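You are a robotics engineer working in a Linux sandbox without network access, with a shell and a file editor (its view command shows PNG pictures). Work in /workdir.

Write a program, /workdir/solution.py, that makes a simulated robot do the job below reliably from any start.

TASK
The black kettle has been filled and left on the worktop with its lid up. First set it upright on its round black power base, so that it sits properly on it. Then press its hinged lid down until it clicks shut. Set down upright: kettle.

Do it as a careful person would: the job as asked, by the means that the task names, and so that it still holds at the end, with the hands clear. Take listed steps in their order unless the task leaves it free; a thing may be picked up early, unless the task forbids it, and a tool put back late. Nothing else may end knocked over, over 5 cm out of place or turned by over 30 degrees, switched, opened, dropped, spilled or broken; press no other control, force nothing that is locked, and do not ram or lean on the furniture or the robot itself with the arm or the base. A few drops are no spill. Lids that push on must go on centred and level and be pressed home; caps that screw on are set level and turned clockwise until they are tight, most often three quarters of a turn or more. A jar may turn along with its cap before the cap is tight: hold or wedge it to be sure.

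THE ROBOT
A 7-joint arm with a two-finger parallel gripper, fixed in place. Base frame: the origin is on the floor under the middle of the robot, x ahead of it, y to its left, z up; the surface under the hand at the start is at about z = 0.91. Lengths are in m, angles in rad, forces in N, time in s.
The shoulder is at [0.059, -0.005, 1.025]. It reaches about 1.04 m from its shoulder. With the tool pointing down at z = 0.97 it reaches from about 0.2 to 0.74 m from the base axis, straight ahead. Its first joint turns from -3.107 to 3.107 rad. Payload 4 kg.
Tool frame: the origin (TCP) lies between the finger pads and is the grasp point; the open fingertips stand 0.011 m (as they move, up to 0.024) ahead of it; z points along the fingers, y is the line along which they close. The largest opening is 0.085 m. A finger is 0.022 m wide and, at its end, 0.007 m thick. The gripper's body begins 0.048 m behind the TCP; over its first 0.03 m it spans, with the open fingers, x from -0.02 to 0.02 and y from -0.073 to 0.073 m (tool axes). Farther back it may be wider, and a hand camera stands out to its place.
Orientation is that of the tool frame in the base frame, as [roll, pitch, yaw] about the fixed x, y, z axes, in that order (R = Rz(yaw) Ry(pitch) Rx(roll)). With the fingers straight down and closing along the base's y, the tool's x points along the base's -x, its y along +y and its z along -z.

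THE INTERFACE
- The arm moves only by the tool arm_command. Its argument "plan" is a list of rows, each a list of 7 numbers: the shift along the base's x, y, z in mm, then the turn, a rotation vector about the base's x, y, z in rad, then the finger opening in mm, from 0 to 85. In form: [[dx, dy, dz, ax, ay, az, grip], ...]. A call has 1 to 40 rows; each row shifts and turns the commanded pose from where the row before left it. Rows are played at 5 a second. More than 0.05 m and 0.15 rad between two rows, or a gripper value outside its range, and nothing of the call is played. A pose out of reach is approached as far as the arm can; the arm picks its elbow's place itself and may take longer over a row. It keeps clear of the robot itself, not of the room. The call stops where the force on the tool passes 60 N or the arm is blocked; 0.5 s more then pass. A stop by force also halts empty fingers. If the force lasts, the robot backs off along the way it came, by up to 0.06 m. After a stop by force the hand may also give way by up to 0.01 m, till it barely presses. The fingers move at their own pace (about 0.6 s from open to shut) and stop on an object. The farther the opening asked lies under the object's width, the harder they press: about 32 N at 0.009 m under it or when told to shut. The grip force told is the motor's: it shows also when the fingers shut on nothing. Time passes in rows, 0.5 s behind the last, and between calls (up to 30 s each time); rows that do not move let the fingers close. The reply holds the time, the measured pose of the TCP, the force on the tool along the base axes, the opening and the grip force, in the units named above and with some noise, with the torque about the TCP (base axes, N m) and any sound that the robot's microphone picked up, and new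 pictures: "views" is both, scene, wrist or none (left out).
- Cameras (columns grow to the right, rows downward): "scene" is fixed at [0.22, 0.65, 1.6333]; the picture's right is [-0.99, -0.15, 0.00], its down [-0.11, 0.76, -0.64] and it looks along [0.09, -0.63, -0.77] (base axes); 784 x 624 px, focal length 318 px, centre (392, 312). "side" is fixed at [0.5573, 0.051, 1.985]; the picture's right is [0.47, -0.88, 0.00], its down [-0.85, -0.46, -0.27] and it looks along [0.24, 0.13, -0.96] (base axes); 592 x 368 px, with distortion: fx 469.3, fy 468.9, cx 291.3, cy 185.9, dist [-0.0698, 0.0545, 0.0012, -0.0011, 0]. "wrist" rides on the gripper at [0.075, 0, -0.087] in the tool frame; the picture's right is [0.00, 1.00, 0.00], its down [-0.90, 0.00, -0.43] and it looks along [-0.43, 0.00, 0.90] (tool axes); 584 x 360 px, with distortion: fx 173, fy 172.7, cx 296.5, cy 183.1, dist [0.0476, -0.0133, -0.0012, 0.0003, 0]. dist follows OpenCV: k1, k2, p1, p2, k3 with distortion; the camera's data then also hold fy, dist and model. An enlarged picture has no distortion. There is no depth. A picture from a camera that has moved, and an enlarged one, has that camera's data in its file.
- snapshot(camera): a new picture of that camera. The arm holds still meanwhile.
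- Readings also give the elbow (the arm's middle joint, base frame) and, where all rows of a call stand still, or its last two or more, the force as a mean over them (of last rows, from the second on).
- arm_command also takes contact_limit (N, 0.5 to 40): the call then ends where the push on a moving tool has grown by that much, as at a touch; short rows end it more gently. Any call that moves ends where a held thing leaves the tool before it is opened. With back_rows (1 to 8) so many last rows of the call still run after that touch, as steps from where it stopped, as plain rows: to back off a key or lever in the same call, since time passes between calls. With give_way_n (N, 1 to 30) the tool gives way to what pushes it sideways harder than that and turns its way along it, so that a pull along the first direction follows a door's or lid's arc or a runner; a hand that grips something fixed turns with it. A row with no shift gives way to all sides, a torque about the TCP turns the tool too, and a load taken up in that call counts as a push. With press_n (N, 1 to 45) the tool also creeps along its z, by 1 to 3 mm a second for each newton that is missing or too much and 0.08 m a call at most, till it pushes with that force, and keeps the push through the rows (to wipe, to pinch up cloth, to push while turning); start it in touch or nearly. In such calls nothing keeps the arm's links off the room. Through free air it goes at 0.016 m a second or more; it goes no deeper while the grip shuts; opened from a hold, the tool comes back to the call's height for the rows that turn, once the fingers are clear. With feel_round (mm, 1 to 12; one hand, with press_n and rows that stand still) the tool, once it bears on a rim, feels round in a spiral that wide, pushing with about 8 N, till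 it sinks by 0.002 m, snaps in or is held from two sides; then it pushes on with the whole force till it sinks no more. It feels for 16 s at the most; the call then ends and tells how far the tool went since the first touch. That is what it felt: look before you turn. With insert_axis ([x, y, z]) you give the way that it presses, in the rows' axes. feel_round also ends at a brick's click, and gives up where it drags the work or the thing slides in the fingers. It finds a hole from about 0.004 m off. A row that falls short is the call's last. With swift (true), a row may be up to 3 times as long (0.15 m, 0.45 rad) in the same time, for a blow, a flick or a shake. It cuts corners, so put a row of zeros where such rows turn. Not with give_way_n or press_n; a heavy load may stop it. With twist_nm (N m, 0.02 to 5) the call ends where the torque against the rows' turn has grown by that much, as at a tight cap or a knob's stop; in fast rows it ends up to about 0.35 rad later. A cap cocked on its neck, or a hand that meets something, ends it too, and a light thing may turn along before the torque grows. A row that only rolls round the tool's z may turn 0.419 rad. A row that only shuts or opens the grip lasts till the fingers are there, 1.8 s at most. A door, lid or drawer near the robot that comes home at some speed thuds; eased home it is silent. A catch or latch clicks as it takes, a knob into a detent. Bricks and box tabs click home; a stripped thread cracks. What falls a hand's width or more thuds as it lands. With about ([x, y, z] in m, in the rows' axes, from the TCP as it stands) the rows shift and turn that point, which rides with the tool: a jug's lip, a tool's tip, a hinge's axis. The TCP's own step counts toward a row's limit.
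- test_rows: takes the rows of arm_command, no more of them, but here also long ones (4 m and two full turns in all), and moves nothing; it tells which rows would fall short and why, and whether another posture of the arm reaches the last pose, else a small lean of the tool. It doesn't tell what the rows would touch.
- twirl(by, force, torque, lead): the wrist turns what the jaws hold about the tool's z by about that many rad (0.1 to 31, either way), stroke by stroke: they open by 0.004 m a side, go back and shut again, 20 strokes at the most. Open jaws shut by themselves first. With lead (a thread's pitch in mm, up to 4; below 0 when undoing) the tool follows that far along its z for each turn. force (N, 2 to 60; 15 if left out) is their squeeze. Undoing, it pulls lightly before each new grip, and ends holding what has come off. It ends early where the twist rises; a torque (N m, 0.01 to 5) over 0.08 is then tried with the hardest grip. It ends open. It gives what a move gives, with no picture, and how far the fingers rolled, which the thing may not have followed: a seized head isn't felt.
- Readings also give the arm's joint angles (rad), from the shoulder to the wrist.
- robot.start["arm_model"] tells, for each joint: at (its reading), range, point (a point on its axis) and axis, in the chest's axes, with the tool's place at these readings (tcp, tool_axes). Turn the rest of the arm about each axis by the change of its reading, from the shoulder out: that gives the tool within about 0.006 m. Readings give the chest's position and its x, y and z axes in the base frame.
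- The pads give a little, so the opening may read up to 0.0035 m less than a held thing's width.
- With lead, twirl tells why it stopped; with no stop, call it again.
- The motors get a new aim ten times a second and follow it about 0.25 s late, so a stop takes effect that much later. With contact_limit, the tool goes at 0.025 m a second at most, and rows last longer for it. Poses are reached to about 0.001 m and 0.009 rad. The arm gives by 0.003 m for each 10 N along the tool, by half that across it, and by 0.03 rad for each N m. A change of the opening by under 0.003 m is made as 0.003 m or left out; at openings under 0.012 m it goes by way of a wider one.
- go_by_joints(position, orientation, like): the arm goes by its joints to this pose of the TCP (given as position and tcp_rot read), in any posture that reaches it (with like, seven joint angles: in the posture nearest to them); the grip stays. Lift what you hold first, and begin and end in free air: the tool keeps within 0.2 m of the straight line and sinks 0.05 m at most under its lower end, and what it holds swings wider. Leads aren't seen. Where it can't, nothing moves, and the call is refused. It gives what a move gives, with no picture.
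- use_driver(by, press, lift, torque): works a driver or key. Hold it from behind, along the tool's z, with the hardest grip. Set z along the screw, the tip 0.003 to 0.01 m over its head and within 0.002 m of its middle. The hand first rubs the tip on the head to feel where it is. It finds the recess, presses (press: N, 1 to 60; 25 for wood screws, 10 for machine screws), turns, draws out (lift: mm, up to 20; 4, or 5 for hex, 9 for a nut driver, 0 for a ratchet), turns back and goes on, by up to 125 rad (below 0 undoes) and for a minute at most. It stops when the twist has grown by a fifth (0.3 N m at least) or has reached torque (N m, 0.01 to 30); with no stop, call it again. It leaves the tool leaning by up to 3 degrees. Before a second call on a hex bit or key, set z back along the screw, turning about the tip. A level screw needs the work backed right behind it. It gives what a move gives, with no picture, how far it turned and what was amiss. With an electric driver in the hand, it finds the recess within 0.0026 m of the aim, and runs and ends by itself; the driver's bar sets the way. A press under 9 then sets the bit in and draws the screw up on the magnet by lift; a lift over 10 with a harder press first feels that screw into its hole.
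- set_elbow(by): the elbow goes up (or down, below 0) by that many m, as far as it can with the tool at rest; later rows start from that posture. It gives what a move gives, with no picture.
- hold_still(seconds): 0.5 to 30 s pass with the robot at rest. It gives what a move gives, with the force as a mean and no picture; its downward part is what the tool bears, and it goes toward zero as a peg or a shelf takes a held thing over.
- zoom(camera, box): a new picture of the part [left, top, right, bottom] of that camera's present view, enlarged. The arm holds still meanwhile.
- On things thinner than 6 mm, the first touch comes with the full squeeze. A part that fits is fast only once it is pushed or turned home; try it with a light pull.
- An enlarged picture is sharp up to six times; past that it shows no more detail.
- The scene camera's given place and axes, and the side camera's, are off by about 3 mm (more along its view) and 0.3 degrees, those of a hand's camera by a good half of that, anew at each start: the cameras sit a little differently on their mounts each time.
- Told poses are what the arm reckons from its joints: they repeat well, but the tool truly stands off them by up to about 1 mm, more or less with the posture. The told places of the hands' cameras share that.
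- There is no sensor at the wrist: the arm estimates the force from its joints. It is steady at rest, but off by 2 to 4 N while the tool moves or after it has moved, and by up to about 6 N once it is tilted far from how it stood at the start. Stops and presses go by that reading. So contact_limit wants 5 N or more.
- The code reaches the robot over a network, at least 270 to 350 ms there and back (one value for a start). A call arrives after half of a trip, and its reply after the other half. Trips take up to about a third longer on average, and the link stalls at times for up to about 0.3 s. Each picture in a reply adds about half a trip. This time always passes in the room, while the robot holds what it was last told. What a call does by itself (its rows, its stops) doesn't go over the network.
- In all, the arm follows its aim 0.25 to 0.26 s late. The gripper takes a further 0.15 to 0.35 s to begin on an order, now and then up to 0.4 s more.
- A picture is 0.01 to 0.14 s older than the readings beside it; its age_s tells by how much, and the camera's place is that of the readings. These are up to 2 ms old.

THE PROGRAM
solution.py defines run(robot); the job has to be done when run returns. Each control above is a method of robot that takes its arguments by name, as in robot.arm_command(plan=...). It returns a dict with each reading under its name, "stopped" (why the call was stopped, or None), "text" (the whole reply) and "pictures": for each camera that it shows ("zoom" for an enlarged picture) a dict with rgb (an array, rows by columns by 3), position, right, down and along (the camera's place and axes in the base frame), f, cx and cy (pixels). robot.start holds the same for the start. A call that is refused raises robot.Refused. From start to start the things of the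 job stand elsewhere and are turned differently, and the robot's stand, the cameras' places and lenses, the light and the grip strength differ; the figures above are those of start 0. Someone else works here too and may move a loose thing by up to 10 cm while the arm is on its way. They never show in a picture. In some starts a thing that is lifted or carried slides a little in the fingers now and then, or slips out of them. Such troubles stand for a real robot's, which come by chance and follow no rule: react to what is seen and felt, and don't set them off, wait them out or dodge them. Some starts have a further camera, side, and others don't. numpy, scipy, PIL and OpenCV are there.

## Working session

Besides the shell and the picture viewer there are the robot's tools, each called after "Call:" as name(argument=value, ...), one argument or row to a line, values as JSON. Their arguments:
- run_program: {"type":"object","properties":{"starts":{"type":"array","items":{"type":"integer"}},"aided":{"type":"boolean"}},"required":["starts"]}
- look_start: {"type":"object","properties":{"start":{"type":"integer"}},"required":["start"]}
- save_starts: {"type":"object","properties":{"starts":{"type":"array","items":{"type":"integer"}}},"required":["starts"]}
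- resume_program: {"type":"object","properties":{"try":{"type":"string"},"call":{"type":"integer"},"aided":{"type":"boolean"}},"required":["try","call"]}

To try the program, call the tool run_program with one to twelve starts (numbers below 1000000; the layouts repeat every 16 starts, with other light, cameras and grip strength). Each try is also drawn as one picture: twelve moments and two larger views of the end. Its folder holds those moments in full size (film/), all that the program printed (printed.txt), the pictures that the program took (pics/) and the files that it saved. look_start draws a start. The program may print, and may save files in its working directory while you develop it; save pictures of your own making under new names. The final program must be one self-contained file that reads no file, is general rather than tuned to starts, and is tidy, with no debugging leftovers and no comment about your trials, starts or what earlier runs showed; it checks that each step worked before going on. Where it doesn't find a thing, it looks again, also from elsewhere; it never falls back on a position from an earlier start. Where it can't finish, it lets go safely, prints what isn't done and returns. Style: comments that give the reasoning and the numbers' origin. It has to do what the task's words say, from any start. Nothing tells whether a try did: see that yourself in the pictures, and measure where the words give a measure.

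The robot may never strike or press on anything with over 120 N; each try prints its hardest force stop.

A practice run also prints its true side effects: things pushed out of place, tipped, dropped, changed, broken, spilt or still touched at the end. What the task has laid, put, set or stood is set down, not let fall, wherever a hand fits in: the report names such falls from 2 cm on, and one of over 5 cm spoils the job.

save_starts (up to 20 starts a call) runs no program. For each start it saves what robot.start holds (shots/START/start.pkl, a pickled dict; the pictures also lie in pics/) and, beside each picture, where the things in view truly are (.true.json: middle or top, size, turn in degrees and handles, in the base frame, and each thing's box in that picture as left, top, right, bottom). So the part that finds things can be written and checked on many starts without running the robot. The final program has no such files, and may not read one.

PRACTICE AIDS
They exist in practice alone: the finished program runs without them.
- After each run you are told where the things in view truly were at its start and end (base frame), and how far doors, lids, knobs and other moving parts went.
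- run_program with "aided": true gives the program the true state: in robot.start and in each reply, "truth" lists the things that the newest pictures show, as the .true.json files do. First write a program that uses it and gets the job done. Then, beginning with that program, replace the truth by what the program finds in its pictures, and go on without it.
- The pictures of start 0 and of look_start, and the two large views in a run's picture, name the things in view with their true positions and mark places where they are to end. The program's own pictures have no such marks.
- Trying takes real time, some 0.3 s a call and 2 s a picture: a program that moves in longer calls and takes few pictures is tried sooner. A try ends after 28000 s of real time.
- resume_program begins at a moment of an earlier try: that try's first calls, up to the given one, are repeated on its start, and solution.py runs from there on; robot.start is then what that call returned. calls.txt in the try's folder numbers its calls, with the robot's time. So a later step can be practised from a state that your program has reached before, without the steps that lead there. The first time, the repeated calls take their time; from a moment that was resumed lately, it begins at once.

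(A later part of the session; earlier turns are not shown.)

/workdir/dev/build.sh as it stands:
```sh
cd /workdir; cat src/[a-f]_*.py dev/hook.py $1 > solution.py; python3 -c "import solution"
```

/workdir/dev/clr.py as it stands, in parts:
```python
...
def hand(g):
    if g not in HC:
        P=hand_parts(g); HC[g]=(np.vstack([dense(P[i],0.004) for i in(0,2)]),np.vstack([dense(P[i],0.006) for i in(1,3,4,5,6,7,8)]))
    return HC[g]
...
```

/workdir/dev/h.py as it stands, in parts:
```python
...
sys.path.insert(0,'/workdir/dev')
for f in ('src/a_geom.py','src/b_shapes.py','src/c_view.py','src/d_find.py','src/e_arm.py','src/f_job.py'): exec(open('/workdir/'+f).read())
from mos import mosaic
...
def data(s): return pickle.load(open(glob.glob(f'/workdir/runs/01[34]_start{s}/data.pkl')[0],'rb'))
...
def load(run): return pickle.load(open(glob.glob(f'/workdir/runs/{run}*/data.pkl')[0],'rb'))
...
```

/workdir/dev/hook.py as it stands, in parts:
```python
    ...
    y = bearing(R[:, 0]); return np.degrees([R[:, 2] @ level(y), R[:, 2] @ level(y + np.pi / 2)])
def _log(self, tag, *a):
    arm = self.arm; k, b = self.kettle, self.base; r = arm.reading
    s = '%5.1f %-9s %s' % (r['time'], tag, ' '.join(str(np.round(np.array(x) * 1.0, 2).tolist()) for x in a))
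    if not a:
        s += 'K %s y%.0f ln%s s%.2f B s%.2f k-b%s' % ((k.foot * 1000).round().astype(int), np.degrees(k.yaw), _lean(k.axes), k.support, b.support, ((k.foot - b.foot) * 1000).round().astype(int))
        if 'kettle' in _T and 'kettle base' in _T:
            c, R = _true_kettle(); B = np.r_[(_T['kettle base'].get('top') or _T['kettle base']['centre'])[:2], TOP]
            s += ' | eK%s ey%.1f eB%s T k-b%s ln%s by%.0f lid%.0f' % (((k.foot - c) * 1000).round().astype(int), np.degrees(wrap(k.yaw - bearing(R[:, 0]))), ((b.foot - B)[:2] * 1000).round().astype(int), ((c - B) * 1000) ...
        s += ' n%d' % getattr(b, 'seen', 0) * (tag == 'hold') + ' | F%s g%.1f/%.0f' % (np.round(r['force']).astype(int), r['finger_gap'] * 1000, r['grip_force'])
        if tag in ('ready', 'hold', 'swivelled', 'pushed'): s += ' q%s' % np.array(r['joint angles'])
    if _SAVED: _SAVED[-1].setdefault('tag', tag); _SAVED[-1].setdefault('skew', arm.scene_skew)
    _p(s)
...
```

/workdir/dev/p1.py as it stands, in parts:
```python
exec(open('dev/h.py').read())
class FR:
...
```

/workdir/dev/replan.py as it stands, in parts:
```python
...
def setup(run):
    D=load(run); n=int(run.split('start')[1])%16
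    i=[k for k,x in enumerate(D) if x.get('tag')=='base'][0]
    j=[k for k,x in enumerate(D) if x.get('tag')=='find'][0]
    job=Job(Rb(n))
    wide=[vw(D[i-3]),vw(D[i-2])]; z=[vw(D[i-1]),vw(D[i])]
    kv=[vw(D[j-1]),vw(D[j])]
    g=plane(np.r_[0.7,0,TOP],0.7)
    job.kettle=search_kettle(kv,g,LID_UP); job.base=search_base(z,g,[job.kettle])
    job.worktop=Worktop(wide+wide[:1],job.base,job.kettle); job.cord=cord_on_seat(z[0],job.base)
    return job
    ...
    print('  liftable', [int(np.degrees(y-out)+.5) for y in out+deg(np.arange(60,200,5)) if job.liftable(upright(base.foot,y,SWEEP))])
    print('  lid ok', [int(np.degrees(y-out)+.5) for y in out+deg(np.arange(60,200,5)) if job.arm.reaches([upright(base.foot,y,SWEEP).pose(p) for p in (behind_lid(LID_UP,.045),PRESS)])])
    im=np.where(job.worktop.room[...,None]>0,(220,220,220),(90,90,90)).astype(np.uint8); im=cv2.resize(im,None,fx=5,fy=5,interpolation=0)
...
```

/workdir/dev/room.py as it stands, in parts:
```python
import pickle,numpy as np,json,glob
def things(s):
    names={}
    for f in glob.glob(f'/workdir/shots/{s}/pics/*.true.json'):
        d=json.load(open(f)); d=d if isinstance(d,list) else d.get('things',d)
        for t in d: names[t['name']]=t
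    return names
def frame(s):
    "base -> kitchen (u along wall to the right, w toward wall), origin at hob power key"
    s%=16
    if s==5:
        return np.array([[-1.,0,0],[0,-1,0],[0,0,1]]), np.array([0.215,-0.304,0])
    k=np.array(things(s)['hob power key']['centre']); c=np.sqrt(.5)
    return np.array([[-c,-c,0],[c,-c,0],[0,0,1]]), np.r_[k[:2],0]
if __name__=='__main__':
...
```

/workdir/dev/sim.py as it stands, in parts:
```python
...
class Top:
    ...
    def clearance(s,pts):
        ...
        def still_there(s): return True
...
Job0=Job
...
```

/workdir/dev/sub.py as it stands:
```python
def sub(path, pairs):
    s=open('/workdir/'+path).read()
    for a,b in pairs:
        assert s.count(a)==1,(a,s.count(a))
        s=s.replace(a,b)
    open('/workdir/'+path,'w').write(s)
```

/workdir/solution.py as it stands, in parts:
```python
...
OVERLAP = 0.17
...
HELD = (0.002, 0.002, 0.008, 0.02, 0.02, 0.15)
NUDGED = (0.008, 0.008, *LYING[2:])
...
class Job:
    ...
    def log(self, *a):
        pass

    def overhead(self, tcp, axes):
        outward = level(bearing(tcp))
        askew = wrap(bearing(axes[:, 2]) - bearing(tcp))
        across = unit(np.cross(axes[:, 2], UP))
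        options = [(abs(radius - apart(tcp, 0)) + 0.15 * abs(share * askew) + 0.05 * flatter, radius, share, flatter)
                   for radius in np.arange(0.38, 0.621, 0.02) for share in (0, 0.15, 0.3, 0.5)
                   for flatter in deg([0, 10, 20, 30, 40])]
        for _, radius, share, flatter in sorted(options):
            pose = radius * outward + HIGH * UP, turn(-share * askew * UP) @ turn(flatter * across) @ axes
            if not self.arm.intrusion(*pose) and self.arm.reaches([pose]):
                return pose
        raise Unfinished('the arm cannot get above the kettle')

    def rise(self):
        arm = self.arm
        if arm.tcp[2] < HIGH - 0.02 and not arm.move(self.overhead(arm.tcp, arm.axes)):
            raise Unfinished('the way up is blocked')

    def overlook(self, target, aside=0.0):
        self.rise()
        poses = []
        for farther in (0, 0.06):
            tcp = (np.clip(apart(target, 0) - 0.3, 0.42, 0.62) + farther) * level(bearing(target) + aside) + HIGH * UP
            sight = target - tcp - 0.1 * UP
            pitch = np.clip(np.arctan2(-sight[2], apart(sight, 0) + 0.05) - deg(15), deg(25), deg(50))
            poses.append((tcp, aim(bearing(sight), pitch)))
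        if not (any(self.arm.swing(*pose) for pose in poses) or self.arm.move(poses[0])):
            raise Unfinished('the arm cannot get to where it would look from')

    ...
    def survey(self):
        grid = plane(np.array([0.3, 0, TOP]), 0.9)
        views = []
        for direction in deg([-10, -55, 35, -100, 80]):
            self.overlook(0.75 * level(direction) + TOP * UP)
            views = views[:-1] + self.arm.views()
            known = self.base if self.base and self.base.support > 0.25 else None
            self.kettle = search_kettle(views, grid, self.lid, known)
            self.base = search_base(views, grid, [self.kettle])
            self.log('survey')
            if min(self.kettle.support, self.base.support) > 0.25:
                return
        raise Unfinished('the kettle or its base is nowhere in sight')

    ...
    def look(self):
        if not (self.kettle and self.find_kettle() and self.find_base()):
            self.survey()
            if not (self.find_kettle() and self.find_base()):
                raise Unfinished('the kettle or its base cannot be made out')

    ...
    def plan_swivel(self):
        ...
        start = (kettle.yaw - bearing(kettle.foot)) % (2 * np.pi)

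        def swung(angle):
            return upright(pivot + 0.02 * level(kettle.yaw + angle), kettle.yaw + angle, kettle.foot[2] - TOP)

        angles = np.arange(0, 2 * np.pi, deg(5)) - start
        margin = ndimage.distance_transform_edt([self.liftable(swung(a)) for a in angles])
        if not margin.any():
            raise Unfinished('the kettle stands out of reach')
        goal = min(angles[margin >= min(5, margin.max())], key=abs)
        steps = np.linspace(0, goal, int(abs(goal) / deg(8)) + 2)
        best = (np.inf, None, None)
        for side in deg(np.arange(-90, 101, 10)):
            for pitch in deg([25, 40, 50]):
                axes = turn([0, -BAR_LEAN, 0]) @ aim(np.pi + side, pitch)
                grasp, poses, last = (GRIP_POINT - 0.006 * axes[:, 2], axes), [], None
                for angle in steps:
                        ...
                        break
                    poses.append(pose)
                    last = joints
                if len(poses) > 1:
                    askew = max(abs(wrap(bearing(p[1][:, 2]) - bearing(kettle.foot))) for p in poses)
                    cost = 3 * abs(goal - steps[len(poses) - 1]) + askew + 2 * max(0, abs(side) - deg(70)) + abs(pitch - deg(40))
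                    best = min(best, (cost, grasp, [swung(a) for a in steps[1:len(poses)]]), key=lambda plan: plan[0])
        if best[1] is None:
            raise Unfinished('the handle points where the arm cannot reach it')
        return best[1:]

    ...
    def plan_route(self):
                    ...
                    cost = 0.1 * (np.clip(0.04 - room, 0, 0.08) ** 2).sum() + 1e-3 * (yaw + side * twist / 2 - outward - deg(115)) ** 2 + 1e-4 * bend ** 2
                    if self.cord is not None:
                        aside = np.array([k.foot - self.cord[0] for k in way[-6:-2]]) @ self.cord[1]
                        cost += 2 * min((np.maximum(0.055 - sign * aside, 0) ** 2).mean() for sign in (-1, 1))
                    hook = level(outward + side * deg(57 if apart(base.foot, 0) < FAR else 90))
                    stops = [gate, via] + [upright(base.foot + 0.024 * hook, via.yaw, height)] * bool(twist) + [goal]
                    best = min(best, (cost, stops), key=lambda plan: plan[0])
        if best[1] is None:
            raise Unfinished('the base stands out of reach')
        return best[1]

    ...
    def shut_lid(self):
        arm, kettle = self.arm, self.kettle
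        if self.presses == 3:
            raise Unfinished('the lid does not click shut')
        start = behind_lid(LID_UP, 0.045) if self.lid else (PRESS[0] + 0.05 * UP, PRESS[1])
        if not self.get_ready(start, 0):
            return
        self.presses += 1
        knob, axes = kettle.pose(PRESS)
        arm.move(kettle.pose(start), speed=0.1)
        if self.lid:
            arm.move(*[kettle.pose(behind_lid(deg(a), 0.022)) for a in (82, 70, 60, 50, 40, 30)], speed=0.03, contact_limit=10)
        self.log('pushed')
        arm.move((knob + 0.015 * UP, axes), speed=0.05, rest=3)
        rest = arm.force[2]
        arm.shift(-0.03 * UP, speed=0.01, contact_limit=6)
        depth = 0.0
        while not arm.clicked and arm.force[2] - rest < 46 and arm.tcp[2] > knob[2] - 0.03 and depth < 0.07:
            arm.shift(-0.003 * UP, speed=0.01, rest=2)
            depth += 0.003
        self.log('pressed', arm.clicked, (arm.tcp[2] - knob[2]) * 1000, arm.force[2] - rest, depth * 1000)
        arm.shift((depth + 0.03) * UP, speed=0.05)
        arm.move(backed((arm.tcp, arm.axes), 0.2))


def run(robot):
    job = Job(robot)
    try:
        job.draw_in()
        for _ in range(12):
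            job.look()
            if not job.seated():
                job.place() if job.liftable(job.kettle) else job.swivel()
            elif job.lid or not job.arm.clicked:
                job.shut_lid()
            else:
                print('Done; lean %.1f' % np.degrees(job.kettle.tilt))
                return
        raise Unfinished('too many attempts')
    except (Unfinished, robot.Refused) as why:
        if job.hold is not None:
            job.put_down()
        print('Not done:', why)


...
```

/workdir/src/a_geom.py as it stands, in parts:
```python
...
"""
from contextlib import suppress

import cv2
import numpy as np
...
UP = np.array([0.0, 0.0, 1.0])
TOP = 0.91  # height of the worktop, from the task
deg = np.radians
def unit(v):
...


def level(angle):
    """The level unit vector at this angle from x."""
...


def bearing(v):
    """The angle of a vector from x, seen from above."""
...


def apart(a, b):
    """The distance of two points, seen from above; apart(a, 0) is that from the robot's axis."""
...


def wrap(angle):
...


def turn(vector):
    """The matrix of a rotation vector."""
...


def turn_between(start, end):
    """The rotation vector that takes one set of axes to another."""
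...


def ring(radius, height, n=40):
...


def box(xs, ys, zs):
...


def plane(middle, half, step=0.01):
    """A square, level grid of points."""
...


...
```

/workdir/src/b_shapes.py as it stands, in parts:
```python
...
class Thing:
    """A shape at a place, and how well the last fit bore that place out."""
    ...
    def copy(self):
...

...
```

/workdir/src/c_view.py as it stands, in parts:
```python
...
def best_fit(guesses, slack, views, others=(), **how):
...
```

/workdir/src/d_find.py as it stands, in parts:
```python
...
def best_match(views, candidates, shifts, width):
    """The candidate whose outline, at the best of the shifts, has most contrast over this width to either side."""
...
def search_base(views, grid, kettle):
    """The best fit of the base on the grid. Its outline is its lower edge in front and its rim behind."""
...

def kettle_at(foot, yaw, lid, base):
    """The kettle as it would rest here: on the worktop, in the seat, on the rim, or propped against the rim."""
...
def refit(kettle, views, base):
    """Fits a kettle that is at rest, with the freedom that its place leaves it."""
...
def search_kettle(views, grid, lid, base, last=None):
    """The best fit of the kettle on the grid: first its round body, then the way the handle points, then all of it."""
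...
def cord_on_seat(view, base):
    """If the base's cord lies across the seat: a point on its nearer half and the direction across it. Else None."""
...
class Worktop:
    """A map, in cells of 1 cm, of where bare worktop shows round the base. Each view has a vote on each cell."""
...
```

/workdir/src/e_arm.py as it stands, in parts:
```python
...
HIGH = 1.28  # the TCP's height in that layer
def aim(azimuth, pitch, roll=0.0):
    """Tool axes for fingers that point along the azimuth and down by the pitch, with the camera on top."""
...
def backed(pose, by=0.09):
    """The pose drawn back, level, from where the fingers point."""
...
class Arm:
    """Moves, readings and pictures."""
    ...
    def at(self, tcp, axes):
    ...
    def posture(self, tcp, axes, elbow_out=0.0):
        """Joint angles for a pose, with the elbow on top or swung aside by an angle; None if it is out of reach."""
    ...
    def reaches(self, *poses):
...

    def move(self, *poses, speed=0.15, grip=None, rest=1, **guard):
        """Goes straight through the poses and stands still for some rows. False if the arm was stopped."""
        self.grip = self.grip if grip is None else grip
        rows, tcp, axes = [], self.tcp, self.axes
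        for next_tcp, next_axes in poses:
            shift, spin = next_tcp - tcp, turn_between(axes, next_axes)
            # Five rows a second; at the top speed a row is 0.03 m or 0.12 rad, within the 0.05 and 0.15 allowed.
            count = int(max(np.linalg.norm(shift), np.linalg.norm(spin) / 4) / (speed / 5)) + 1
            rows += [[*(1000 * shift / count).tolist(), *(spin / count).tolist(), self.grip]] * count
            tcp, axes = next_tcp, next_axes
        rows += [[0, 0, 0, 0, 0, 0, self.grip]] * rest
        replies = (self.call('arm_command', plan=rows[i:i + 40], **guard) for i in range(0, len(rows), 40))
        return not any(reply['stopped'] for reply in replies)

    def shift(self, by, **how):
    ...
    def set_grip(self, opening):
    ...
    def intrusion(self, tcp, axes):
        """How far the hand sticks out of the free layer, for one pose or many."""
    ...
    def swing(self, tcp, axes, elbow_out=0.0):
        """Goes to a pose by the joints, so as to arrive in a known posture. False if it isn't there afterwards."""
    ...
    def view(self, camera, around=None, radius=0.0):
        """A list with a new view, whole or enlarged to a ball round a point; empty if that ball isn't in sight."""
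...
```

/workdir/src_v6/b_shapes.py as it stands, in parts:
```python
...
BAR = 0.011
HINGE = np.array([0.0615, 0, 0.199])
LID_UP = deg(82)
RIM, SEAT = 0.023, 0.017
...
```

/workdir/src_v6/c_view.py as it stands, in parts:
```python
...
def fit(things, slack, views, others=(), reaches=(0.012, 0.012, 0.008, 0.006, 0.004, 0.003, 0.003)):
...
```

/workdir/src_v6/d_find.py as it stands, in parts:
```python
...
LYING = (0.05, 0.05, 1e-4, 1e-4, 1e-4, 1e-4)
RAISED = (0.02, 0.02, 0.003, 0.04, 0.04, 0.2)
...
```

```bash
cd /workdir && cat > src/f_job.py <<'EOF'


# ----------------------------------------------------------------------------------------------------------------------
# The job. Grips are tool poses in the kettle's frame, and openings are in mm.
# ----------------------------------------------------------------------------------------------------------------------

# The filled kettle weighs 14.5 N and so twists its handle with 1.8 N m, too much for the pads' friction. The hand
# therefore comes from the side that has no switch and rolls until the bar lies slantwise between the pads, bearing
# on an upper edge of one and a lower edge of the other. Wedged so, the bar holds the jaws about 44 mm apart.
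GRIP_POINT = np.array([0.1255, 0, 0.10])  # the middle of the handle's straight part
BAR_LEAN = deg(1.4)  # by so much that part leans towards the body
LIFT = (GRIP_POINT + 0.003 * aim(deg(-90), deg(30))[:, 2], aim(deg(-90), deg(30), deg(-35)))
LIFT_ENTRY = (LIFT[0], aim(deg(-90), deg(30), deg(-15)))  # rolled less, the bar passes freely between the fingers
ENTRY_GAP, LOOSE_GAP, LIFT_GAP = 47, 49, 39  # 47 just fits the 37 mm between handle and body with one finger

# The shut fingertips (24 mm ahead of the TCP) have their lower edge (11 mm down) on the knob of the lid, which rests
# 3 mm ajar. The hand points only slightly down, as there is no room for it upright under the cupboards.
PRESS_AXES = aim(deg(-90), deg(25))
PRESS = (np.array([-0.013, -0.006, 0.228]) + PRESS_AXES @ (0.011, 0, -0.024), PRESS_AXES)

CARRY = RIM + 0.015  # the foot's height on the way: it clears the rim even after a slide, and cannot fall far
SWEEP = RIM + 0.004  # lower than a 6 mm cord on the rim, so that the foot pushes that cord off the seat
FAR = 0.86  # with the base farther out than this, the kettle takes about all the torque that the shoulder has


class Unfinished(Exception):
    """The job cannot go on; the text says why."""


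def behind_lid(angle, off):
    """The shut fingertips this far behind the lid when it is open by this angle: 8 cm up it, and beside its knob."""
    axes = aim(deg(-90), deg(20))
    return HINGE + turn([0, angle, 0]) @ (-0.08, 0.025, off) - 0.024 * axes[:, 2], axes


def upright(place, yaw, height):
    """A planned place of the kettle, with its foot this high above the worktop."""
    return Thing([], np.r_[place[:2], TOP + height], turn(yaw * UP))


def leg(start, end, step=0.02):
    """Upright places from one to another, at the latter's height. The handle never swings round the far side."""
    def from_outward(kettle):
        return (kettle.yaw - bearing(kettle.foot)) % (2 * np.pi)

    spin = from_outward(end) - from_outward(start) + bearing(end.foot) - bearing(start.foot)
    count = int(max(apart(start.foot, end.foot), 0.15 * abs(spin)) / step) + 1  # the hand is 0.15 off the axis
    return [upright(start.foot + s * (end.foot - start.foot), start.yaw + s * spin, end.foot[2] - TOP)
            for s in np.arange(1, count + 1) / count]


class Job:
    """What is known of the scene, and the steps of the job."""

    def __init__(self, robot):
        self.arm = Arm(robot)
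        self.kettle = self.base = self.worktop = self.cord = self.kettle_views = None
        self.lid = LID_UP  # the lid's angle, as last seen
        self.hold = None  # while the kettle is held: the tool's pose in its frame
        self.base_place = None  # where the base was when the route was planned
        self.base_gone = False  # whether it has left that place since
        self.sweeping = True  # whether a cord on the seat is to be pushed off
        self.on_base = False
        self.placings = self.presses = 0

    def work(self):
        self.draw_in()
        for _ in range(12):  # a plain job takes three rounds; the rest are for turning the kettle and for mishaps
            self.look()
            self.on_base = self.seated()
            if not self.on_base and self.liftable(self.kettle):
                self.place()
            elif not self.on_base:
                self.swivel()
            elif self.lid or not self.arm.clicked:
                self.shut_lid()
            else:
                return
        raise Unfinished('too many attempts')

    # Free moves

    def draw_in(self):
        """Brings the hand up into the free layer, near the robot, where there is no hood above it."""
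        arm = self.arm
        inward = 0.33 * level(bearing(arm.tcp))
        if not arm.move((inward + arm.tcp[2] * UP, arm.axes), (inward + HIGH * UP, arm.axes)):
            self.rise()

    def overhead(self, tcp, axes):
        """The pose in the free layer that is most like this one: drawn in, turned outward or flatter as need be."""
        askew = wrap(bearing(axes[:, 2]) - bearing(tcp))
        across = unit(np.cross(axes[:, 2], UP))
        options = [(abs(radius - apart(tcp, 0)) + 0.15 * abs(share * askew) + 0.05 * flatter, radius, share, flatter)
                   for radius in np.arange(0.38, 0.621, 0.02) for share in (0, 0.15, 0.3, 0.5)
                   for flatter in deg([0, 10, 20, 30, 40])]
        for _, radius, share, flatter in sorted(options):
            pose = radius * level(bearing(tcp)) + HIGH * UP, turn(-share * askew * UP) @ turn(flatter * across) @ axes
            if not self.arm.intrusion(*pose) and self.arm.reaches(pose):
                return pose
        raise Unfinished('the arm cannot get above the kettle')

    def rise(self):
        arm = self.arm
        if arm.tcp[2] < HIGH - 0.02 and not arm.move(self.overhead(arm.tcp, arm.axes)):
            raise Unfinished('the way up is blocked')

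    def withdraw(self):
        """Leaves the handle backwards and a little upwards, which keeps the hand off the pans."""
        self.arm.move(backed((self.arm.tcp + 0.035 * UP, self.arm.axes)), speed=0.06)
        self.rise()

    def overlook(self, target, aside=0.0):
        """Points the wrist camera at the target from about 0.3 m short of it, swung aside about the robot's axis."""
        self.rise()
        poses = []
        for farther in (0, 0.06):  # the arm may find no way to a pose close to itself
            distance = np.clip(apart(target, 0) - 0.3, 0.42, 0.62) + farther
            tcp = distance * level(bearing(target) + aside) + HIGH * UP
            sight = target - tcp - 0.1 * UP  # the camera is 0.1 above and 0.05 behind the TCP
            # It looks 25 degrees below the fingers; taking off only 15 leaves the target just above them.
            pitch = np.clip(np.arctan2(-sight[2], apart(sight, 0) + 0.05) - deg(15), deg(25), deg(50))
            poses.append((tcp, aim(bearing(sight), pitch)))
        if not (any(self.arm.swing(*pose) for pose in poses) or self.arm.move(poses[0])):
            raise Unfinished('the arm cannot get to where it would look from')

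    # Looking

    def look(self):
        """Finds kettle and base where they were last seen, or else anywhere in reach."""
        if not (self.kettle and self.find_kettle() and self.find_base()):
            self.survey()
            if not (self.find_kettle() and self.find_base()):
                raise Unfinished('the kettle or its base cannot be made out')

    def survey(self):
        """Looks round, in one direction after another, until both show roughly."""
        grid = plane(np.array([0.3, 0, TOP]), 0.9)
        views = []
        for direction in deg([-10, -55, 35, -100, 80]):
            self.overlook(0.75 * level(direction) + TOP * UP)
            views = views[:-1] + self.arm.views()  # all wrist views so far, and the newest of the scene
            known = self.base if self.base and self.base.support > FOUND else None
            self.kettle = search_kettle(views, grid, self.lid, known)
            self.base = search_base(views, grid, self.kettle)
            self.log('survey')
            if min(self.kettle.support, self.base.support) > (FOUND + CHANCE) / 2:  # a closer look follows
                return
        raise Unfinished('the kettle or its base is nowhere in sight')

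    def find_kettle(self):
        """Looks closely at the kettle and its lid, from up to three sides."""
        middle = self.kettle.foot + 0.13 * UP
        grid = plane(np.r_[middle[:2], TOP], 0.15)  # someone may have moved it by 0.1
        for aside in (0, 0.35, -0.35):
            self.overlook(middle, aside)
            views = self.arm.views(middle, 0.3)
            up, down = (search_kettle(views, grid, lid, self.base, self.kettle) for lid in (LID_UP, 0.0))
            self.log('find', up.support, up.top_support, down.support)
            # A raised lid may show faintly against the tiles, so the fit of the whole has a say as well.
            is_up = up.top_support + 2 * (up.support - down.support) > 0.12
            kettle, lid = (up, LID_UP) if is_up else (down, 0.0)
            if kettle.support > FOUND:
                self.kettle, self.lid, self.kettle_views = kettle, lid, views
                self.arm.clicked &= not is_up  # whatever clicked, it wasn't the lid's catch
                self.log('kettle')
                return True
        return False

    def find_base(self):
        """Looks closely at the base and what is round it, from up to three sides."""
        arm = self.arm
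        # Under the kettle it shows as a narrow ring; the hand then stands aside, not to hide it from the scene camera.
        for aside in (0.3, 0, -0.3) if apart(self.kettle.foot, self.base.foot) < OVERLAP else (0, -0.3, 0.3):
            self.overlook(self.base.foot, aside)
            kettle, wide = self.kettle, arm.views()
            base, cord = search_base(wide, plane(self.base.foot, 0.15), kettle), None
            if apart(kettle.foot, base.foot) < OVERLAP:
                # Fitted together, the two share the cameras' errors, and the one's offset from the other is exact.
                views = arm.views((kettle.foot + base.foot) / 2 + 0.12 * UP, 0.24) + self.kettle_views
                pairs = [(kettle.copy(), guess) for guess in (base, self.base.copy())]
                for pair in pairs:
                    fit(pair, [RAISED, LYING], views, reaches=NARROW)
                kettle, base = max(pairs, key=lambda pair: pair[0].support + pair[1].support)
            else:
                views = arm.views(base.foot, 0.14)
                fit([base], [LYING], views, [kettle])
                cord = cord_on_seat(views[0], base) if views and self.sweeping else None
            if base.support > FOUND:
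                self.kettle, self.base, self.cord = kettle, base, cord
                self.worktop = Worktop(wide + wide[:1], base, kettle)  # the wrist view is nearer, and votes twice
                self.log('base')
                return True
            self.log('no base', base.support)
        return False

    def seated(self):
        """Whether the kettle sits in the seat. With an edge on the 6 mm rim or on the cord, it leans by 2.2 degrees
        or more; with the lid down, its outline tells the lean less well. If it leans even after a second placing,
        what lies under it cannot be cleared, and the middle of the seat is the best there is."""
        lean = 6 if self.placings > 1 else 1.5 if self.lid else 2.8
        return apart(self.kettle.foot, self.base.foot) < IN_SEAT and self.kettle.tilt < deg(lean)

    # Getting to the kettle

    def liftable(self, kettle):
        grasp = kettle.pose(LIFT)
        return self.arm.reaches(grasp, backed(grasp))

    def get_ready(self, pose, opening, elbow_out=0.0):
        """Comes down just short of a pose at the kettle, and makes sure from there that the kettle hasn't moved."""
        arm, kettle = self.arm, self.kettle
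        ready = backed(kettle.pose(pose))
        self.rise()
        above = self.overhead(*ready)
        if not (arm.swing(*above, elbow_out) or arm.swing(*above) or arm.move(above) and arm.at(*above)):
            raise Unfinished('the arm cannot get above the kettle')
        if not arm.move(ready, grip=opening, contact_limit=15):  # the force reading drifts by up to 10 N on the way
            return False
        seen = kettle.copy()
        skews = refit(seen, arm.views(kettle.foot + 0.13 * UP, 0.2), self.base)
        if seen.support < FOUND or apart(seen.foot, kettle.foot) > 0.015:  # more than the earlier look can be off
            self.log('moved', seen.support, (seen.foot - kettle.foot) * 1000)
            return False
        kettle.foot, kettle.axes, kettle.support = seen.foot, seen.axes, seen.support
        # From so near, the wrist camera places the kettle to a millimetre or two, and that aligns the scene camera.
        arm.scene_skew, arm.scene_error = arm.scene_skew + skews[-1], 0.002
        self.log('ready')
        return True

    def approach(self, grasp, opening, elbow_out=0.0):
        """Slides the open fingers round the handle. Where they touch something, they come back."""
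        arm, kettle = self.arm, self.kettle
        if not self.get_ready(grasp, opening, elbow_out):
            return False
        if arm.move(backed(kettle.pose(grasp), 0.05), rest=0) and arm.move(kettle.pose(grasp), contact_limit=8):
            return True
        arm.move(backed(kettle.pose(grasp)))
        return False

    # Turning the kettle on the worktop, where its handle points so that the lifting grip is out of reach

    def plan_swivel(self):
        """A plain grip on the bar, and the places through which it can drag the kettle round, as far as needed or
        as one grip reaches."""
        kettle = self.kettle
        pivot = kettle.foot - 0.02 * level(kettle.yaw)  # dragged by its handle, it turns about a point past its axis

        def swung(angle):
            return upright(pivot + 0.02 * level(kettle.yaw + angle), kettle.yaw + angle, kettle.foot[2] - TOP)

        angles = np.arange(0, 2 * np.pi, deg(5)) - (kettle.yaw - bearing(kettle.foot)) % (2 * np.pi)
        margin = ndimage.distance_transform_edt([self.liftable(swung(angle)) for angle in angles])
        if not margin.any():
            raise Unfinished('the kettle stands out of reach')
        goal = min(angles[margin >= min(5, margin.max())], key=abs)  # 25 degrees inside what can be lifted
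        way = [swung(angle) for angle in np.linspace(0, goal, int(abs(goal) / deg(8)) + 2)]
        plans = []
        for side, pitch in product(deg(np.arange(-90, 101, 10)), deg([25, 40, 50])):
            axes = turn([0, -BAR_LEAN, 0]) @ aim(np.pi + side, pitch)
            grasp = GRIP_POINT - 0.006 * axes[:, 2], axes
            poses = self.arm.in_reach(place.pose(grasp) for place in way)
            if len(poses) > 1:
                # Turn far, with fingers that point away from the robot and keep clear of the kettle's body.
                short = abs(goal) * (len(way) - len(poses)) / (len(way) - 1)
                askew = max(abs(wrap(bearing(axes[:, 2]) - bearing(kettle.foot))) for _, axes in poses)
                cost = 3 * short + askew + 2 * max(0, abs(side) - deg(70)) + abs(pitch - deg(40))
                plans.append((cost, grasp, way[1:len(poses)]))
        if not plans:
            raise Unfinished('the handle points where the arm cannot reach it')
        return min(plans, key=lambda plan: plan[0])[1:]

    def swivel(self):
        arm, kettle = self.arm, self.kettle
        grasp, way = self.plan_swivel()
        self.log('swivel', np.degrees(wrap(way[-1].yaw - kettle.yaw)))
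        planned = kettle.foot
        if not self.approach(grasp, 42):  # 10 mm to spare on either side of the 22 mm bar
            return
        arm.set_grip(15)
        if abs(arm.gap - 2 * BAR) < 0.005:
            poses = [place.pose(grasp) for place in way]
            arm.move(*[(tcp + kettle.foot - planned, axes) for tcp, axes in poses], speed=0.1)
            kettle.foot, kettle.axes = way[-1].foot, way[-1].axes  # where the next look begins
        self.log('swivelled')
        arm.set_grip(42)
        self.withdraw()

    # Setting the kettle on its base

    def plan_route(self):
        """The stops on the way: a gate clear of the base, a point 6 cm short of its middle, and its middle.

        A cord across the seat runs from front to back. The foot then comes in low from one side and pushes it off:
        it passes the middle on the far side first, to push the cord over the back rim, and in the end turns by
        25 degrees, to roll slack towards the cord's fixed end, which would otherwise drag the light base round."""
        base, arm, outward = self.base, self.arm, bearing(self.base.foot)
        height, twist = (CARRY, 0.0) if self.cord is None else (SWEEP, deg(25))
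        plans = []
        for yaw in outward + deg(np.arange(80, 151, 5)):  # the handle on the left, so the hand points outward
            goal = upright(base.foot, yaw, height)
            if not (self.liftable(goal) and arm.reaches(goal.pose(behind_lid(LID_UP, 0.045)), goal.pose(PRESS))):
                continue
            for entry, bend in product(deg(np.arange(90, 221, 10)), deg([0, -25, 25, -50, 50])):
                side = np.sign(wrap(entry + bend))
                if twist and max(side * angle % (2 * np.pi) for angle in (entry, entry + bend)) > deg(152):
                    continue  # from the front, the foot would meet the cord end on
                via = upright(base.foot + 0.06 * level(outward + entry + bend), yaw + side * twist, height)
                gate = upright(via.foot + 0.15 * level(outward + entry), via.yaw, CARRY)
                if not arm.reaches(via.pose(LIFT), gate.pose(LIFT)):
                    continue
                # Other things being equal: a straight way in, with the handle in the middle of its range.
                cost = 1e-3 * (yaw + side * twist / 2 - outward - deg(115)) ** 2 + 1e-4 * bend ** 2
                stops = [gate, via, goal]
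                cost += self.crowding(stops)
                if twist:
                    hook = outward + side * deg(57 if apart(base.foot, 0) < FAR else 90)  # there, no farther out
                    stops.insert(2, upright(base.foot + 0.024 * level(hook), via.yaw, height))
                plans.append((cost, stops))
        if not plans:
            raise Unfinished('the base stands out of reach')
        return min(plans, key=lambda plan: plan[0])[1]

    def crowding(self, stops):
        """The cost of a route for passing within 4 cm of other things, and for not keeping to one side of a cord."""
        way = [place for start, end in zip([self.kettle, *stops], stops) for place in leg(start, end, 0.04)]
        extent = np.vstack([ring(FOOT, 0, 16), 0.125 * level(deg(-60)),  # the foot and the switch,
                            [(0.137, 0, 0), (0.16, -0.02, 0), (0.18, 0.06, 0), (0.16, 0.12, 0)]])  # handle and hand
        room = self.worktop.clearance(np.array([place.foot + extent @ place.axes.T for place in way]))
        cost = 0.1 * (np.clip(0.04 - room, 0, 0.08) ** 2).sum()
        if self.cord is not None:
            point, across = self.cord
            aside = np.array([place.foot - point for place in way[-6:-2]]) @ across
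            cost += 2 * min((np.maximum(0.055 - sign * aside, 0) ** 2).mean() for sign in (-1, 1))
        return cost

    @property
    def holding(self):
        """Whether the bar is wedged: otherwise the jaws reach the opening asked, and press on nothing."""
        return self.hold is not None and self.arm.reading['grip_force'] > 6 and self.arm.gap > LIFT_GAP / 1000

    def follow(self):
        """Moves the kettle's known place along with the hand."""
        self.kettle.axes = self.arm.axes @ self.hold[1].T
        self.kettle.foot = self.arm.tcp - self.kettle.axes @ self.hold[0]

    def check_hold(self):
        """Sees how the kettle hangs in the fingers now and where the base is. False if it is unsafe to go on."""
        kettle, base, arm = self.kettle, self.base, self.arm
        self.follow()
        if not self.holding:
            self.log('lost')
            return False
        views = arm.view('scene', (kettle.foot + base.foot) / 2 + 0.12 * UP, 0.2 + apart(kettle.foot, base.foot) / 3)
        # The bar stays between the pads. Two guesses: the kettle hangs as it did, or has slid down and swung.
        pinch = arm.tcp + arm.axes @ LIFT[1].T @ (GRIP_POINT - LIFT[0])
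        pivot = np.array([GRIP_POINT[0], 0, self.hold[0][2]])
        swings = [turn(angle * UP) @ kettle.axes for angle in deg([0, *range(-30, 31, 2)])]
        as_before, *swung = (Thing(kettle.parts, pinch - axes @ pivot, axes) for axes in swings)
        slipped = best_match(views, swung, box([0], [0], np.arange(-0.03, 0.007, 0.003)), 0.003)
        as_before.pivot = slipped.pivot = pivot
        seen = best_fit([as_before, slipped], HELD, views, reaches=NARROW[1:])
        if seen.support > FOUND:
            kettle.foot, kettle.axes = seen.foot, seen.axes
            self.hold = (arm.tcp - kettle.foot) @ kettle.axes, kettle.axes.T @ arm.axes
        nudged = best_fit([base.copy()], NUDGED, views, [kettle])
        if nudged.support > FOUND:
            base.foot = nudged.foot
        # The base is missing if a quarter of its outline should show and doesn't. It may be pushed by 5 cm at most.
        missing = seen.support > FOUND and nudged.support < CHANCE and nudged.seen > 25
        self.base_gone = missing or apart(base.foot, self.base_place) > 0.035
        self.log('hold', seen=seen, nudged=nudged)
        # After 3 cm of sliding the pads near the bend of the handle; swung far, the body nears the hand.
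        firm = self.hold[0][2] - LIFT[0][2] < 0.03 and np.linalg.norm(turn_between(LIFT[1], self.hold[1])) < deg(35)
        return seen.support > CHANCE and firm and not self.base_gone

    def carry(self, goal, hop):
        """Carries the kettle to the goal, upright, with a check after each hop of so many 2 cm steps."""
        arm, kettle, height = self.arm, self.kettle, goal.foot[2] - TOP
        way = leg(kettle, goal)
        for part in np.array_split(way, -(-len(way) // hop)):
            # A slide is made good on the move; a large one, or one that would take the foot against the rim, first.
            grazing = (abs(apart(kettle.foot, self.base.foot) - OVERLAP) < 0.03
                       and kettle.foot[2] - FOOT * kettle.tilt < TOP + RIM)
            if grazing or goal.foot[2] - kettle.foot[2] > 0.008 or kettle.tilt > deg(4):
                arm.move(upright(kettle.foot, kettle.yaw, height).pose(self.hold), speed=0.03, rest=3)
                if not self.check_hold():
                    return False
            places = upright(kettle.foot, kettle.yaw, height), *part
            arm.move(*[place.pose(self.hold) for place in places], speed=0.04, rest=3)  # slowly, for the water
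            if not self.check_hold():
                return False
        return True

    def with_base(self, stop):
        """A stop of the route, shifted as far as the base has been since the route was planned."""
        return upright(stop.foot + self.base.foot - self.base_place, stop.yaw, stop.foot[2] - TOP)

    def bring_over_seat(self, stops):
        """Carries the kettle from the gate to just above the middle of the seat."""
        kettle, base = self.kettle, self.base
        hop, near = (2, 0.003) if self.cord is None else (1, 0.006)  # a cord pushes back, and can drag the base
        if not all(self.carry(self.with_base(stop), hop) for stop in stops):
            self.sweeping &= not (self.base_gone and apart(kettle.foot, base.foot) < OVERLAP)  # push it no farther
            return False
        for _ in range(2):
            centred = apart(kettle.foot, base.foot) <= near and kettle.tilt <= deg(1)
            if not (centred or self.carry(upright(base.foot, kettle.yaw, SWEEP), 2)):
                return False
        return True

    def place(self):
        """Lifts the kettle and sets it on the base or, if anything is amiss, down where it stands safely."""
        arm, kettle, base = self.arm, self.kettle, self.base
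        gate, *inward = self.plan_route()
        self.log('route', *[np.r_[(k.foot - base.foot)[:2] * 1000, np.degrees(k.yaw)].astype(int) for k in (gate, *inward[:-1])], self.cord is not None)
        self.base_place, self.base_gone = base.foot, False
        misplaced = apart(kettle.foot, base.foot) < OVERLAP  # then it is first taken off, to get a view of the seat
        elbow_out = deg(55) if apart(base.foot, 0) > FAR else 0.0  # that shares the load among the shoulder's joints
        if not self.approach(LIFT_ENTRY, ENTRY_GAP, elbow_out):
            return
        start = upright(kettle.foot, kettle.yaw, CARRY)
        arm.move(kettle.pose(LIFT), grip=LOOSE_GAP, rest=3, speed=0.1)
        arm.set_grip(LIFT_GAP)
        self.hold = LIFT
        arm.shift(start.foot - kettle.foot, speed=0.02, rest=3)
        if self.check_hold() and self.carry(gate, 3) and not misplaced and self.bring_over_seat(inward):
            self.placings += 1
        elif self.holding:
            # Half over the base it would tip off the rim. If the base has gone, only the place it came from is sure.
            away = apart(kettle.foot, base.foot)
            stops = [self.with_base(gate)] if away < OVERLAP and (away > 0.05 or self.base_gone) else []
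            for stop in stops + ([start] if self.base_gone and not misplaced else []):
                arm.move(*[place.pose(self.hold) for place in leg(kettle, stop)], speed=0.04)
                self.follow()
        self.put_down()

    def put_down(self):
        """Lowers the kettle until most of its weight is off the hand, frees the bar and leaves."""
        arm = self.arm
        if self.holding:
            arm.shift(-0.06 * UP, speed=0.01, contact_limit=9)
        self.follow()
        self.log('down')
        self.hold = None
        arm.set_grip(min(85, max(LOOSE_GAP, 1000 * arm.gap + 4)))  # changes under 3 mm may be left out
        unrolled = arm.tcp, arm.axes @ LIFT[1].T @ LIFT_ENTRY[1]
        if not arm.move(unrolled, speed=0.1, grip=ENTRY_GAP):  # it stops once if it feels the bar leave the pads
            arm.move(unrolled, speed=0.1)
        self.withdraw()

    # Shutting the lid

    def shut_lid(self):
        arm, kettle = self.arm, self.kettle
        if self.presses == 3:
            raise Unfinished('the lid does not click shut')
        start = behind_lid(LID_UP, 0.045) if self.lid else (PRESS[0] + 0.05 * UP, PRESS[1])
        if not self.get_ready(start, 0):
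            return
        self.presses += 1
        knob, axes = kettle.pose(PRESS)
        arm.move(kettle.pose(start), speed=0.1)
        if self.lid:  # the fingers follow its arc; below about 70 degrees it sinks by its own weight, onto its catch
            arc = [kettle.pose(behind_lid(angle, 0.022)) for angle in deg([82, 70, 60, 50, 40, 30])]
            arm.move(*arc, speed=0.03, contact_limit=10)
        self.log('pushed')
        arm.move((knob + 0.015 * UP, axes), speed=0.05, rest=3)
        arm.shift(-0.03 * UP, speed=0.01, contact_limit=6)
        for push in (10, 15, 21, 28, 36, 45):  # a catch takes up to 40 N
            if arm.clicked or arm.tcp[2] < knob[2] - 0.03:  # lower than that, the fingers have missed the lid
                break
            arm.move(rest=10, press_n=push, insert_axis=[0, 0, -1])
            self.log('press', push, (arm.tcp[2] - knob[2]) * 1000, arm.reading['force'], arm.clicked)
        for _ in range(6):  # the arm's aim lies up to 5 cm under the knob by now, so go by the measured height
            if arm.tcp[2] < knob[2] + 0.02:
                arm.shift(0.02 * UP, speed=0.05)
        arm.move(backed((arm.tcp, arm.axes), 0.2))

    def let_go(self):
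        """Sets down what is held and takes the hand away, as far as that is possible."""
        with suppress(Unfinished, self.arm.robot.Refused):
            if self.hold is not None:
                self.put_down()
            elif self.arm.tcp[2] < HIGH - 0.02:
                self.withdraw()


def run(robot):
    job = Job(robot)
    try:
        job.work()
    except (Unfinished, robot.Refused) as why:
        job.let_go()
        undone = 'pressing the lid shut' if job.on_base else 'setting the kettle on its base and pressing its lid shut'
        print(f'Not done: {undone} ({why}).')
        return
    if job.kettle.tilt < deg(2.8):
        print('Done: the kettle sits on its base, and its lid has clicked shut.')
    else:
        print('Not quite done: the kettle is in the middle of its base and its lid has clicked shut, but it leans by '
              f'{np.degrees(job.kettle.tilt):.0f} degrees; something on the seat could not be cleared.')
EOF
cat > /tmp/e.py <<'EOF'
exec(open('dev/sub.py').read())
sub('src/a_geom.py',[("from contextlib import suppress\n","from contextlib import suppress\nfrom itertools import product\n")])
sub('src/e_arm.py',[('''    def move(self, *poses''','''    def in_reach(self, poses):
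        """The first poses of a path, as far as the arm can follow them, and back off, without a leap of its joints."""
        reached, last = [], None
        for pose in poses:
            joints = self.posture(*pose)
            if joints is None or not self.reaches(backed(pose)) or reached and abs(joints - last).max() > 0.6:
                break
            reached, last = [*reached, pose], joints
        return reached

    def move(self, *poses''')])
sub('dev/hook.py',[("def _log(self, tag, *a):\n    arm = self.arm; k, b = self.kettle, self.base; r = arm.reading\n","def _log(self, tag, *a, seen=None, nudged=None):\n    arm = self.arm; k, b = self.kettle, self.base; r = arm.reading\n    if seen: k.support, b.support, b.seen = seen.support, nudged.support, nudged.seen\n")])
EOF
python3 /tmp/e.py; sed -n 60,140p dev/sim.py; awk 'length>120{print FILENAME": "FNR}' src/*.py
```

```text
            if kw.get('contact_limit') in (9,6) and i>len(plan)*(0.15 if kw['contact_limit']==9 else 0.5): break
            p=p+np.array(r[:3])/1000; R=turn(r[3:6])@R; s.g=r[6]
            if not any(r[:6]): continue
            s.q,e=s.solve(p,R,s.q,0.6); s.short=max(s.short,e); s.check('rows')
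        return s.reply()
    def go_by_joints(s,position,orientation,like):
        q1,e=s.solve(np.array(position),Rotation.from_euler('xyz',orientation).as_matrix(),np.array(like),n=60); s.swings+=1
        if VERBOSE: sys.stdout.write('%s %s %s %s\n'%([f for f in names() if f in('survey','find_kettle','find_base','get_ready')],s.q.round(1),q1.round(1),np.round(position,2)))
        for q in np.linspace(s.q,q1,int(np.abs(q1-s.q).max()/0.08)+2): s.q=q; s.check('swing')
        return s.reply()
def names():
    f=sys._getframe(); out=[]
    while f: out.append(f.f_code.co_name); f=f.f_back
    return out
class Top:
    def __init__(s,F): s.F=F
    def clearance(s,pts):
        K=((pts-s.F[1])@s.F[0].T)[...,:2]; out=np.minimum(0.585-K[...,1],K[...,1]+0.03); out=np.minimum(out,-0.13-K[...,0]+0*out)
        lo,hi=BOX['toaster']; e=np.maximum(np.array(lo[:2])-K,K-np.array(hi[:2]))
        return np.minimum(out,np.linalg.norm(np.maximum(e,0),axis=-1)+np.minimum(e.max(-1),0))
def simulate(layout,dyaw=0.0,dk=(0,0),db=(0,0)):
    T=room.things(layout); r=Fake(layout); yaw=deg(T['kettle']['yaw'])
    foot=np.r_[T['kettle']['centre'][:2],TOP]-0.0315*level(yaw)+np.r_[dk,0]; b=T['kettle base']; B=np.r_[(b.get('top') or b['centre'])[:2],TOP]+np.r_[db,0]
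    r.true=kettle_at(foot,yaw+dyaw,LID_UP); r.lid=LID_UP
    class J(Job):
        def __init__(s,robot): Job0.__init__(s,robot); r.job=s
        def survey(s): s.overlook(0.75*level(deg(-10))+TOP*UP); s.kettle=r.true; s.base=Thing(base_parts(),B,np.eye(3))
        def find_kettle(s):
            r.lid=s.lid=0.0 if s.presses else LID_UP
            s.overlook(s.kettle.foot+0.13*UP); return True
        def find_base(s):
            s.overlook(s.base.foot,0.3*(apart(s.kettle.foot,B)<OVERLAP)); s.worktop=Top(r.F); return True
        def still_there(s): return True
        def check_hold(s): s.follow(); s.base_gone=False; return True
        def put_down(s):
            s.kettle.foot[2]=TOP+SEAT; Job0.put_down(s); s.kettle.foot[2]=TOP+SEAT
        def shut_lid(s):
            Job0.shut_lid(s); r.lid=0.0
    out=[]; g=globals(); g['Job']=J; g['print']=lambda *a: out.append(' '.join(map(str,a)))
    try: run(r)
    finally: g['Job']=Job0; del g['print']
    bad={n:(round(d*1000),t) for n,(d,t) in r.worst.items() if d<(0.02 if n!='limit' else 0.0)}
    return '%2d %4.0f %s swings %d short %.3f %s'%(layout,np.degrees(dyaw),out[-1][:60] if out[-1][0]=='N' else '',r.swings,r.short,bad)
Job0=Job
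def one(a):
    try: return simulate(*a)
    except Exception as e:
        import traceback; return traceback.format_exc()
if __name__=='__main__':
    from multiprocessing import Pool
    if sys.argv[1]=='all': A=[(l,) for l in range(16)]
    elif sys.argv[1]=='rand':
        g=np.random.default_rng(int(sys.argv[3]) if len(sys.argv)>3 else 0); A=[(i%16,g.uniform(-np.pi,np.pi),g.uniform(-.04,.04,2),g.uniform(-.02,.02,2)) for i in range(int(sys.argv[2]))]
    else: A=[(int(x),) for x in sys.argv[1:]]
    for l in Pool(2).imap(one,A): print(l,flush=True)
src/f_job.py: 416
```

```bash
cd /workdir && cat > /tmp/e.py <<'EOF'
exec(open('dev/sub.py').read())
sub('src/f_job.py',[("ENTRY_GAP, LOOSE_GAP, LIFT_GAP = 47, 49, 39  # 47 just fits the 37 mm between handle and body with one finger","ENTRY_GAP, LOOSE_GAP, LIFT_GAP = 47, 49, 39  # no wider than needed, as the inner finger passes close to the body"),
("""        A cord across the seat runs from front to back. The foot then comes in low from one side and pushes it off:
        it passes the middle on the far side first, to push the cord over the back rim, and in the end turns by
        25 degrees, to roll slack towards the cord's fixed end, which would otherwise drag the light base round.\"\"\"""",
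"""        A cord across the seat runs from front to back, so the foot then comes in low from one side and pushes it
        off. It hooks towards the back first, to clear the cord's far part. On the last stretch it turns by 25
        degrees, which rolls slack towards the cord's fixed end; a taut cord would drag the light base round.\"\"\""""),
("""                    hook = outward + side * deg(57 if apart(base.foot, 0) < FAR else 90)  # there, no farther out
""","""                    hook = outward + side * deg(57 if apart(base.foot, 0) < FAR else 90)  # not outward if far
""")])
sub('dev/sim.py',[("kettle_at(foot,yaw+dyaw,LID_UP)","kettle_at(foot,yaw+dyaw,LID_UP,None)"),
("        def still_there(s): return True\n","        def log(s,*a,**k): pass\n"),
("def __init__(s,robot): Job0.__init__(s,robot); r.job=s","def __init__(s,robot): Job0.__init__(s,robot); r.job=s; s.arm.views=lambda *a: []"),
("Job0=Job\n","Job0=Job\ndef refit(k,v,b): k.support=1; return np.zeros((1,2))\n")])
open('dev/h.py','a').write("\nJob.log=lambda *a,**k: None\n")
sub('dev/replan.py',[("search_kettle(kv,g,LID_UP); job.base=search_base(z,g,[job.kettle])","search_kettle(kv,g,LID_UP,None); job.base=search_base(z,g,job.kettle)"),
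("job.arm.reaches([upright","job.arm.reaches(*[upright")])
EOF
python3 /tmp/e.py
cat > dev/regress.py <<'EOF'
import sys,pickle,glob,numpy as np,time
def mod(d):
    g={}; exec(''.join(open(f).read() for f in sorted(glob.glob(f'/workdir/{d}/[a-f]_*.py'))),g); return g
O,N=mod('src_v6'),mod('src')
def vw(g,d):
    parts=[x@d['R'].T+d['p'] for x in g['hand_parts'](d['gap'])]
    if d['cam']=='wrist': return g['View'](d['pic'],0.005,parts[:5])
    J=[d['p']-0.31*d['R'][:,2],np.array(d['elbow']),np.array([0.059,-0.005,1.025])]
    return g['View'](d['pic'],0.007,parts+[np.vstack([a+0.065*g['BALL'],b+0.065*g['BALL']]) for a,b in zip(J,J[1:])])
for run in sys.argv[1:]:
    D=pickle.load(open(glob.glob(f'/workdir/runs/{run}*/data.pkl')[0],'rb'))
    for i in [k for k,x in enumerate(D) if x.get('tag') in('survey','find')][:3]:
        res=[]
        for g in (O,N):
            t=time.time(); V=[vw(g,D[i-1]),vw(g,D[i])]; grid=g['plane'](np.array([.6,0,.91]),.5)
            k=g['search_kettle'](V,grid,g['LID_UP'],None); b=g['search_base'](V,grid,[k] if g is O else k)
            k2=g['search_kettle'](V,grid,0.0,b); W=g['Worktop'](V,b,k); c=g['cord_on_seat'](V[0],b)
            res.append(np.r_[k.foot,k.yaw,k.support,k.top_support,b.foot,b.support,k2.foot,k2.support,W.room.mean(),np.ravel(c) if c else 0,time.time()-t])
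        print(run,i,np.abs(res[0]-res[1])[:-1].max().round(6),res[0][-1].round(1),res[1][-1].round(1))
# empty outline
V=[vw(N,D[0])]; b=N['Thing'](N['base_parts'](),[-3,0,0.9],np.eye(3)); print(N['fit']([b],[N['LYING']],V+[vw(N,D[1])]),b.support,b.seen)
print(N['search_kettle']([],N['plane'](np.array([.6,0,.91]),.1),0.0,b).support)
EOF
export OMP_NUM_THREADS=1; python3 dev/regress.py 045_start14 038_start105 038_start101; python3 dev/sim.py all; cd dev; python3 replan.py 044_start14 044_start2 044_start13 039_start112 | grep -v 'lift\|lid ok'
```

```text
045_start14 1 0.0 2.2 2.1
045_start14 3 0.0 2.0 2.1
045_start14 31 0.0 2.1 2.1
038_start105 1 0.0 1.9 1.9
038_start105 3 0.0 1.8 1.8
038_start105 11 0.0 1.8 1.8
038_start101 1 0.0 1.8 1.8
038_start101 3 0.0 1.7 1.7
038_start101 21 0.0 1.6 1.7
[[0. 0.]
 [0. 0.]] 0.0 0
0.0
 0    0  swings 15 short 0.000 {}
 1    0  swings 19 short 0.000 {'cupb': (13, 'find_kettle:swing'), 'hood': (20, 'shut_lid/shut_lid/get_ready:swing')}
 2    0  swings 14 short 0.000 {}
 3    0  swings 15 short 0.000 {}
 4    0  swings 17 short 0.000 {}
 5    0  swings 15 short 0.000 {}
 6    0  swings 22 short 0.000 {'limit': (-105, 'swivel:rows')}
 7    0  swings 17 short 0.000 {'limit': (-5, 'place/carry:rows')}
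 8    0  swings 16 short 0.000 {}
 9    0  swings 26 short 0.000 {}
10    0  swings 19 short 0.000 {}
11    0  swings 16 short 0.000 {}
12    0  swings 16 short 0.000 {'roll': (10, 'shut_lid/shut_lid/get_ready:rows')}
13    0  swings 15 short 0.000 {}
14    0  swings 15 short 0.000 {}
15    0  swings 20 short 0.000 {}
044_start14 [[-71, 197, 149], [-20, 56, 149], [16, 17, 149], [0, 0, 124]] out -10
044_start2 [[-52, 199, 131], [3, 59, 131], [15, 18, 131], [0, 0, 106]] out -8
044_start13 [[-129, 160, 116], [-21, 55, 116], [5, 23, 116], [0, 0, 91]] out -14
039_start112 [[-162, 132, 115], [-46, 37, 115], [16, 17, 115], [0, 0, 90]] out -9
```

```bash
cd /workdir && sh dev/build.sh
```

```text
(no output)
```

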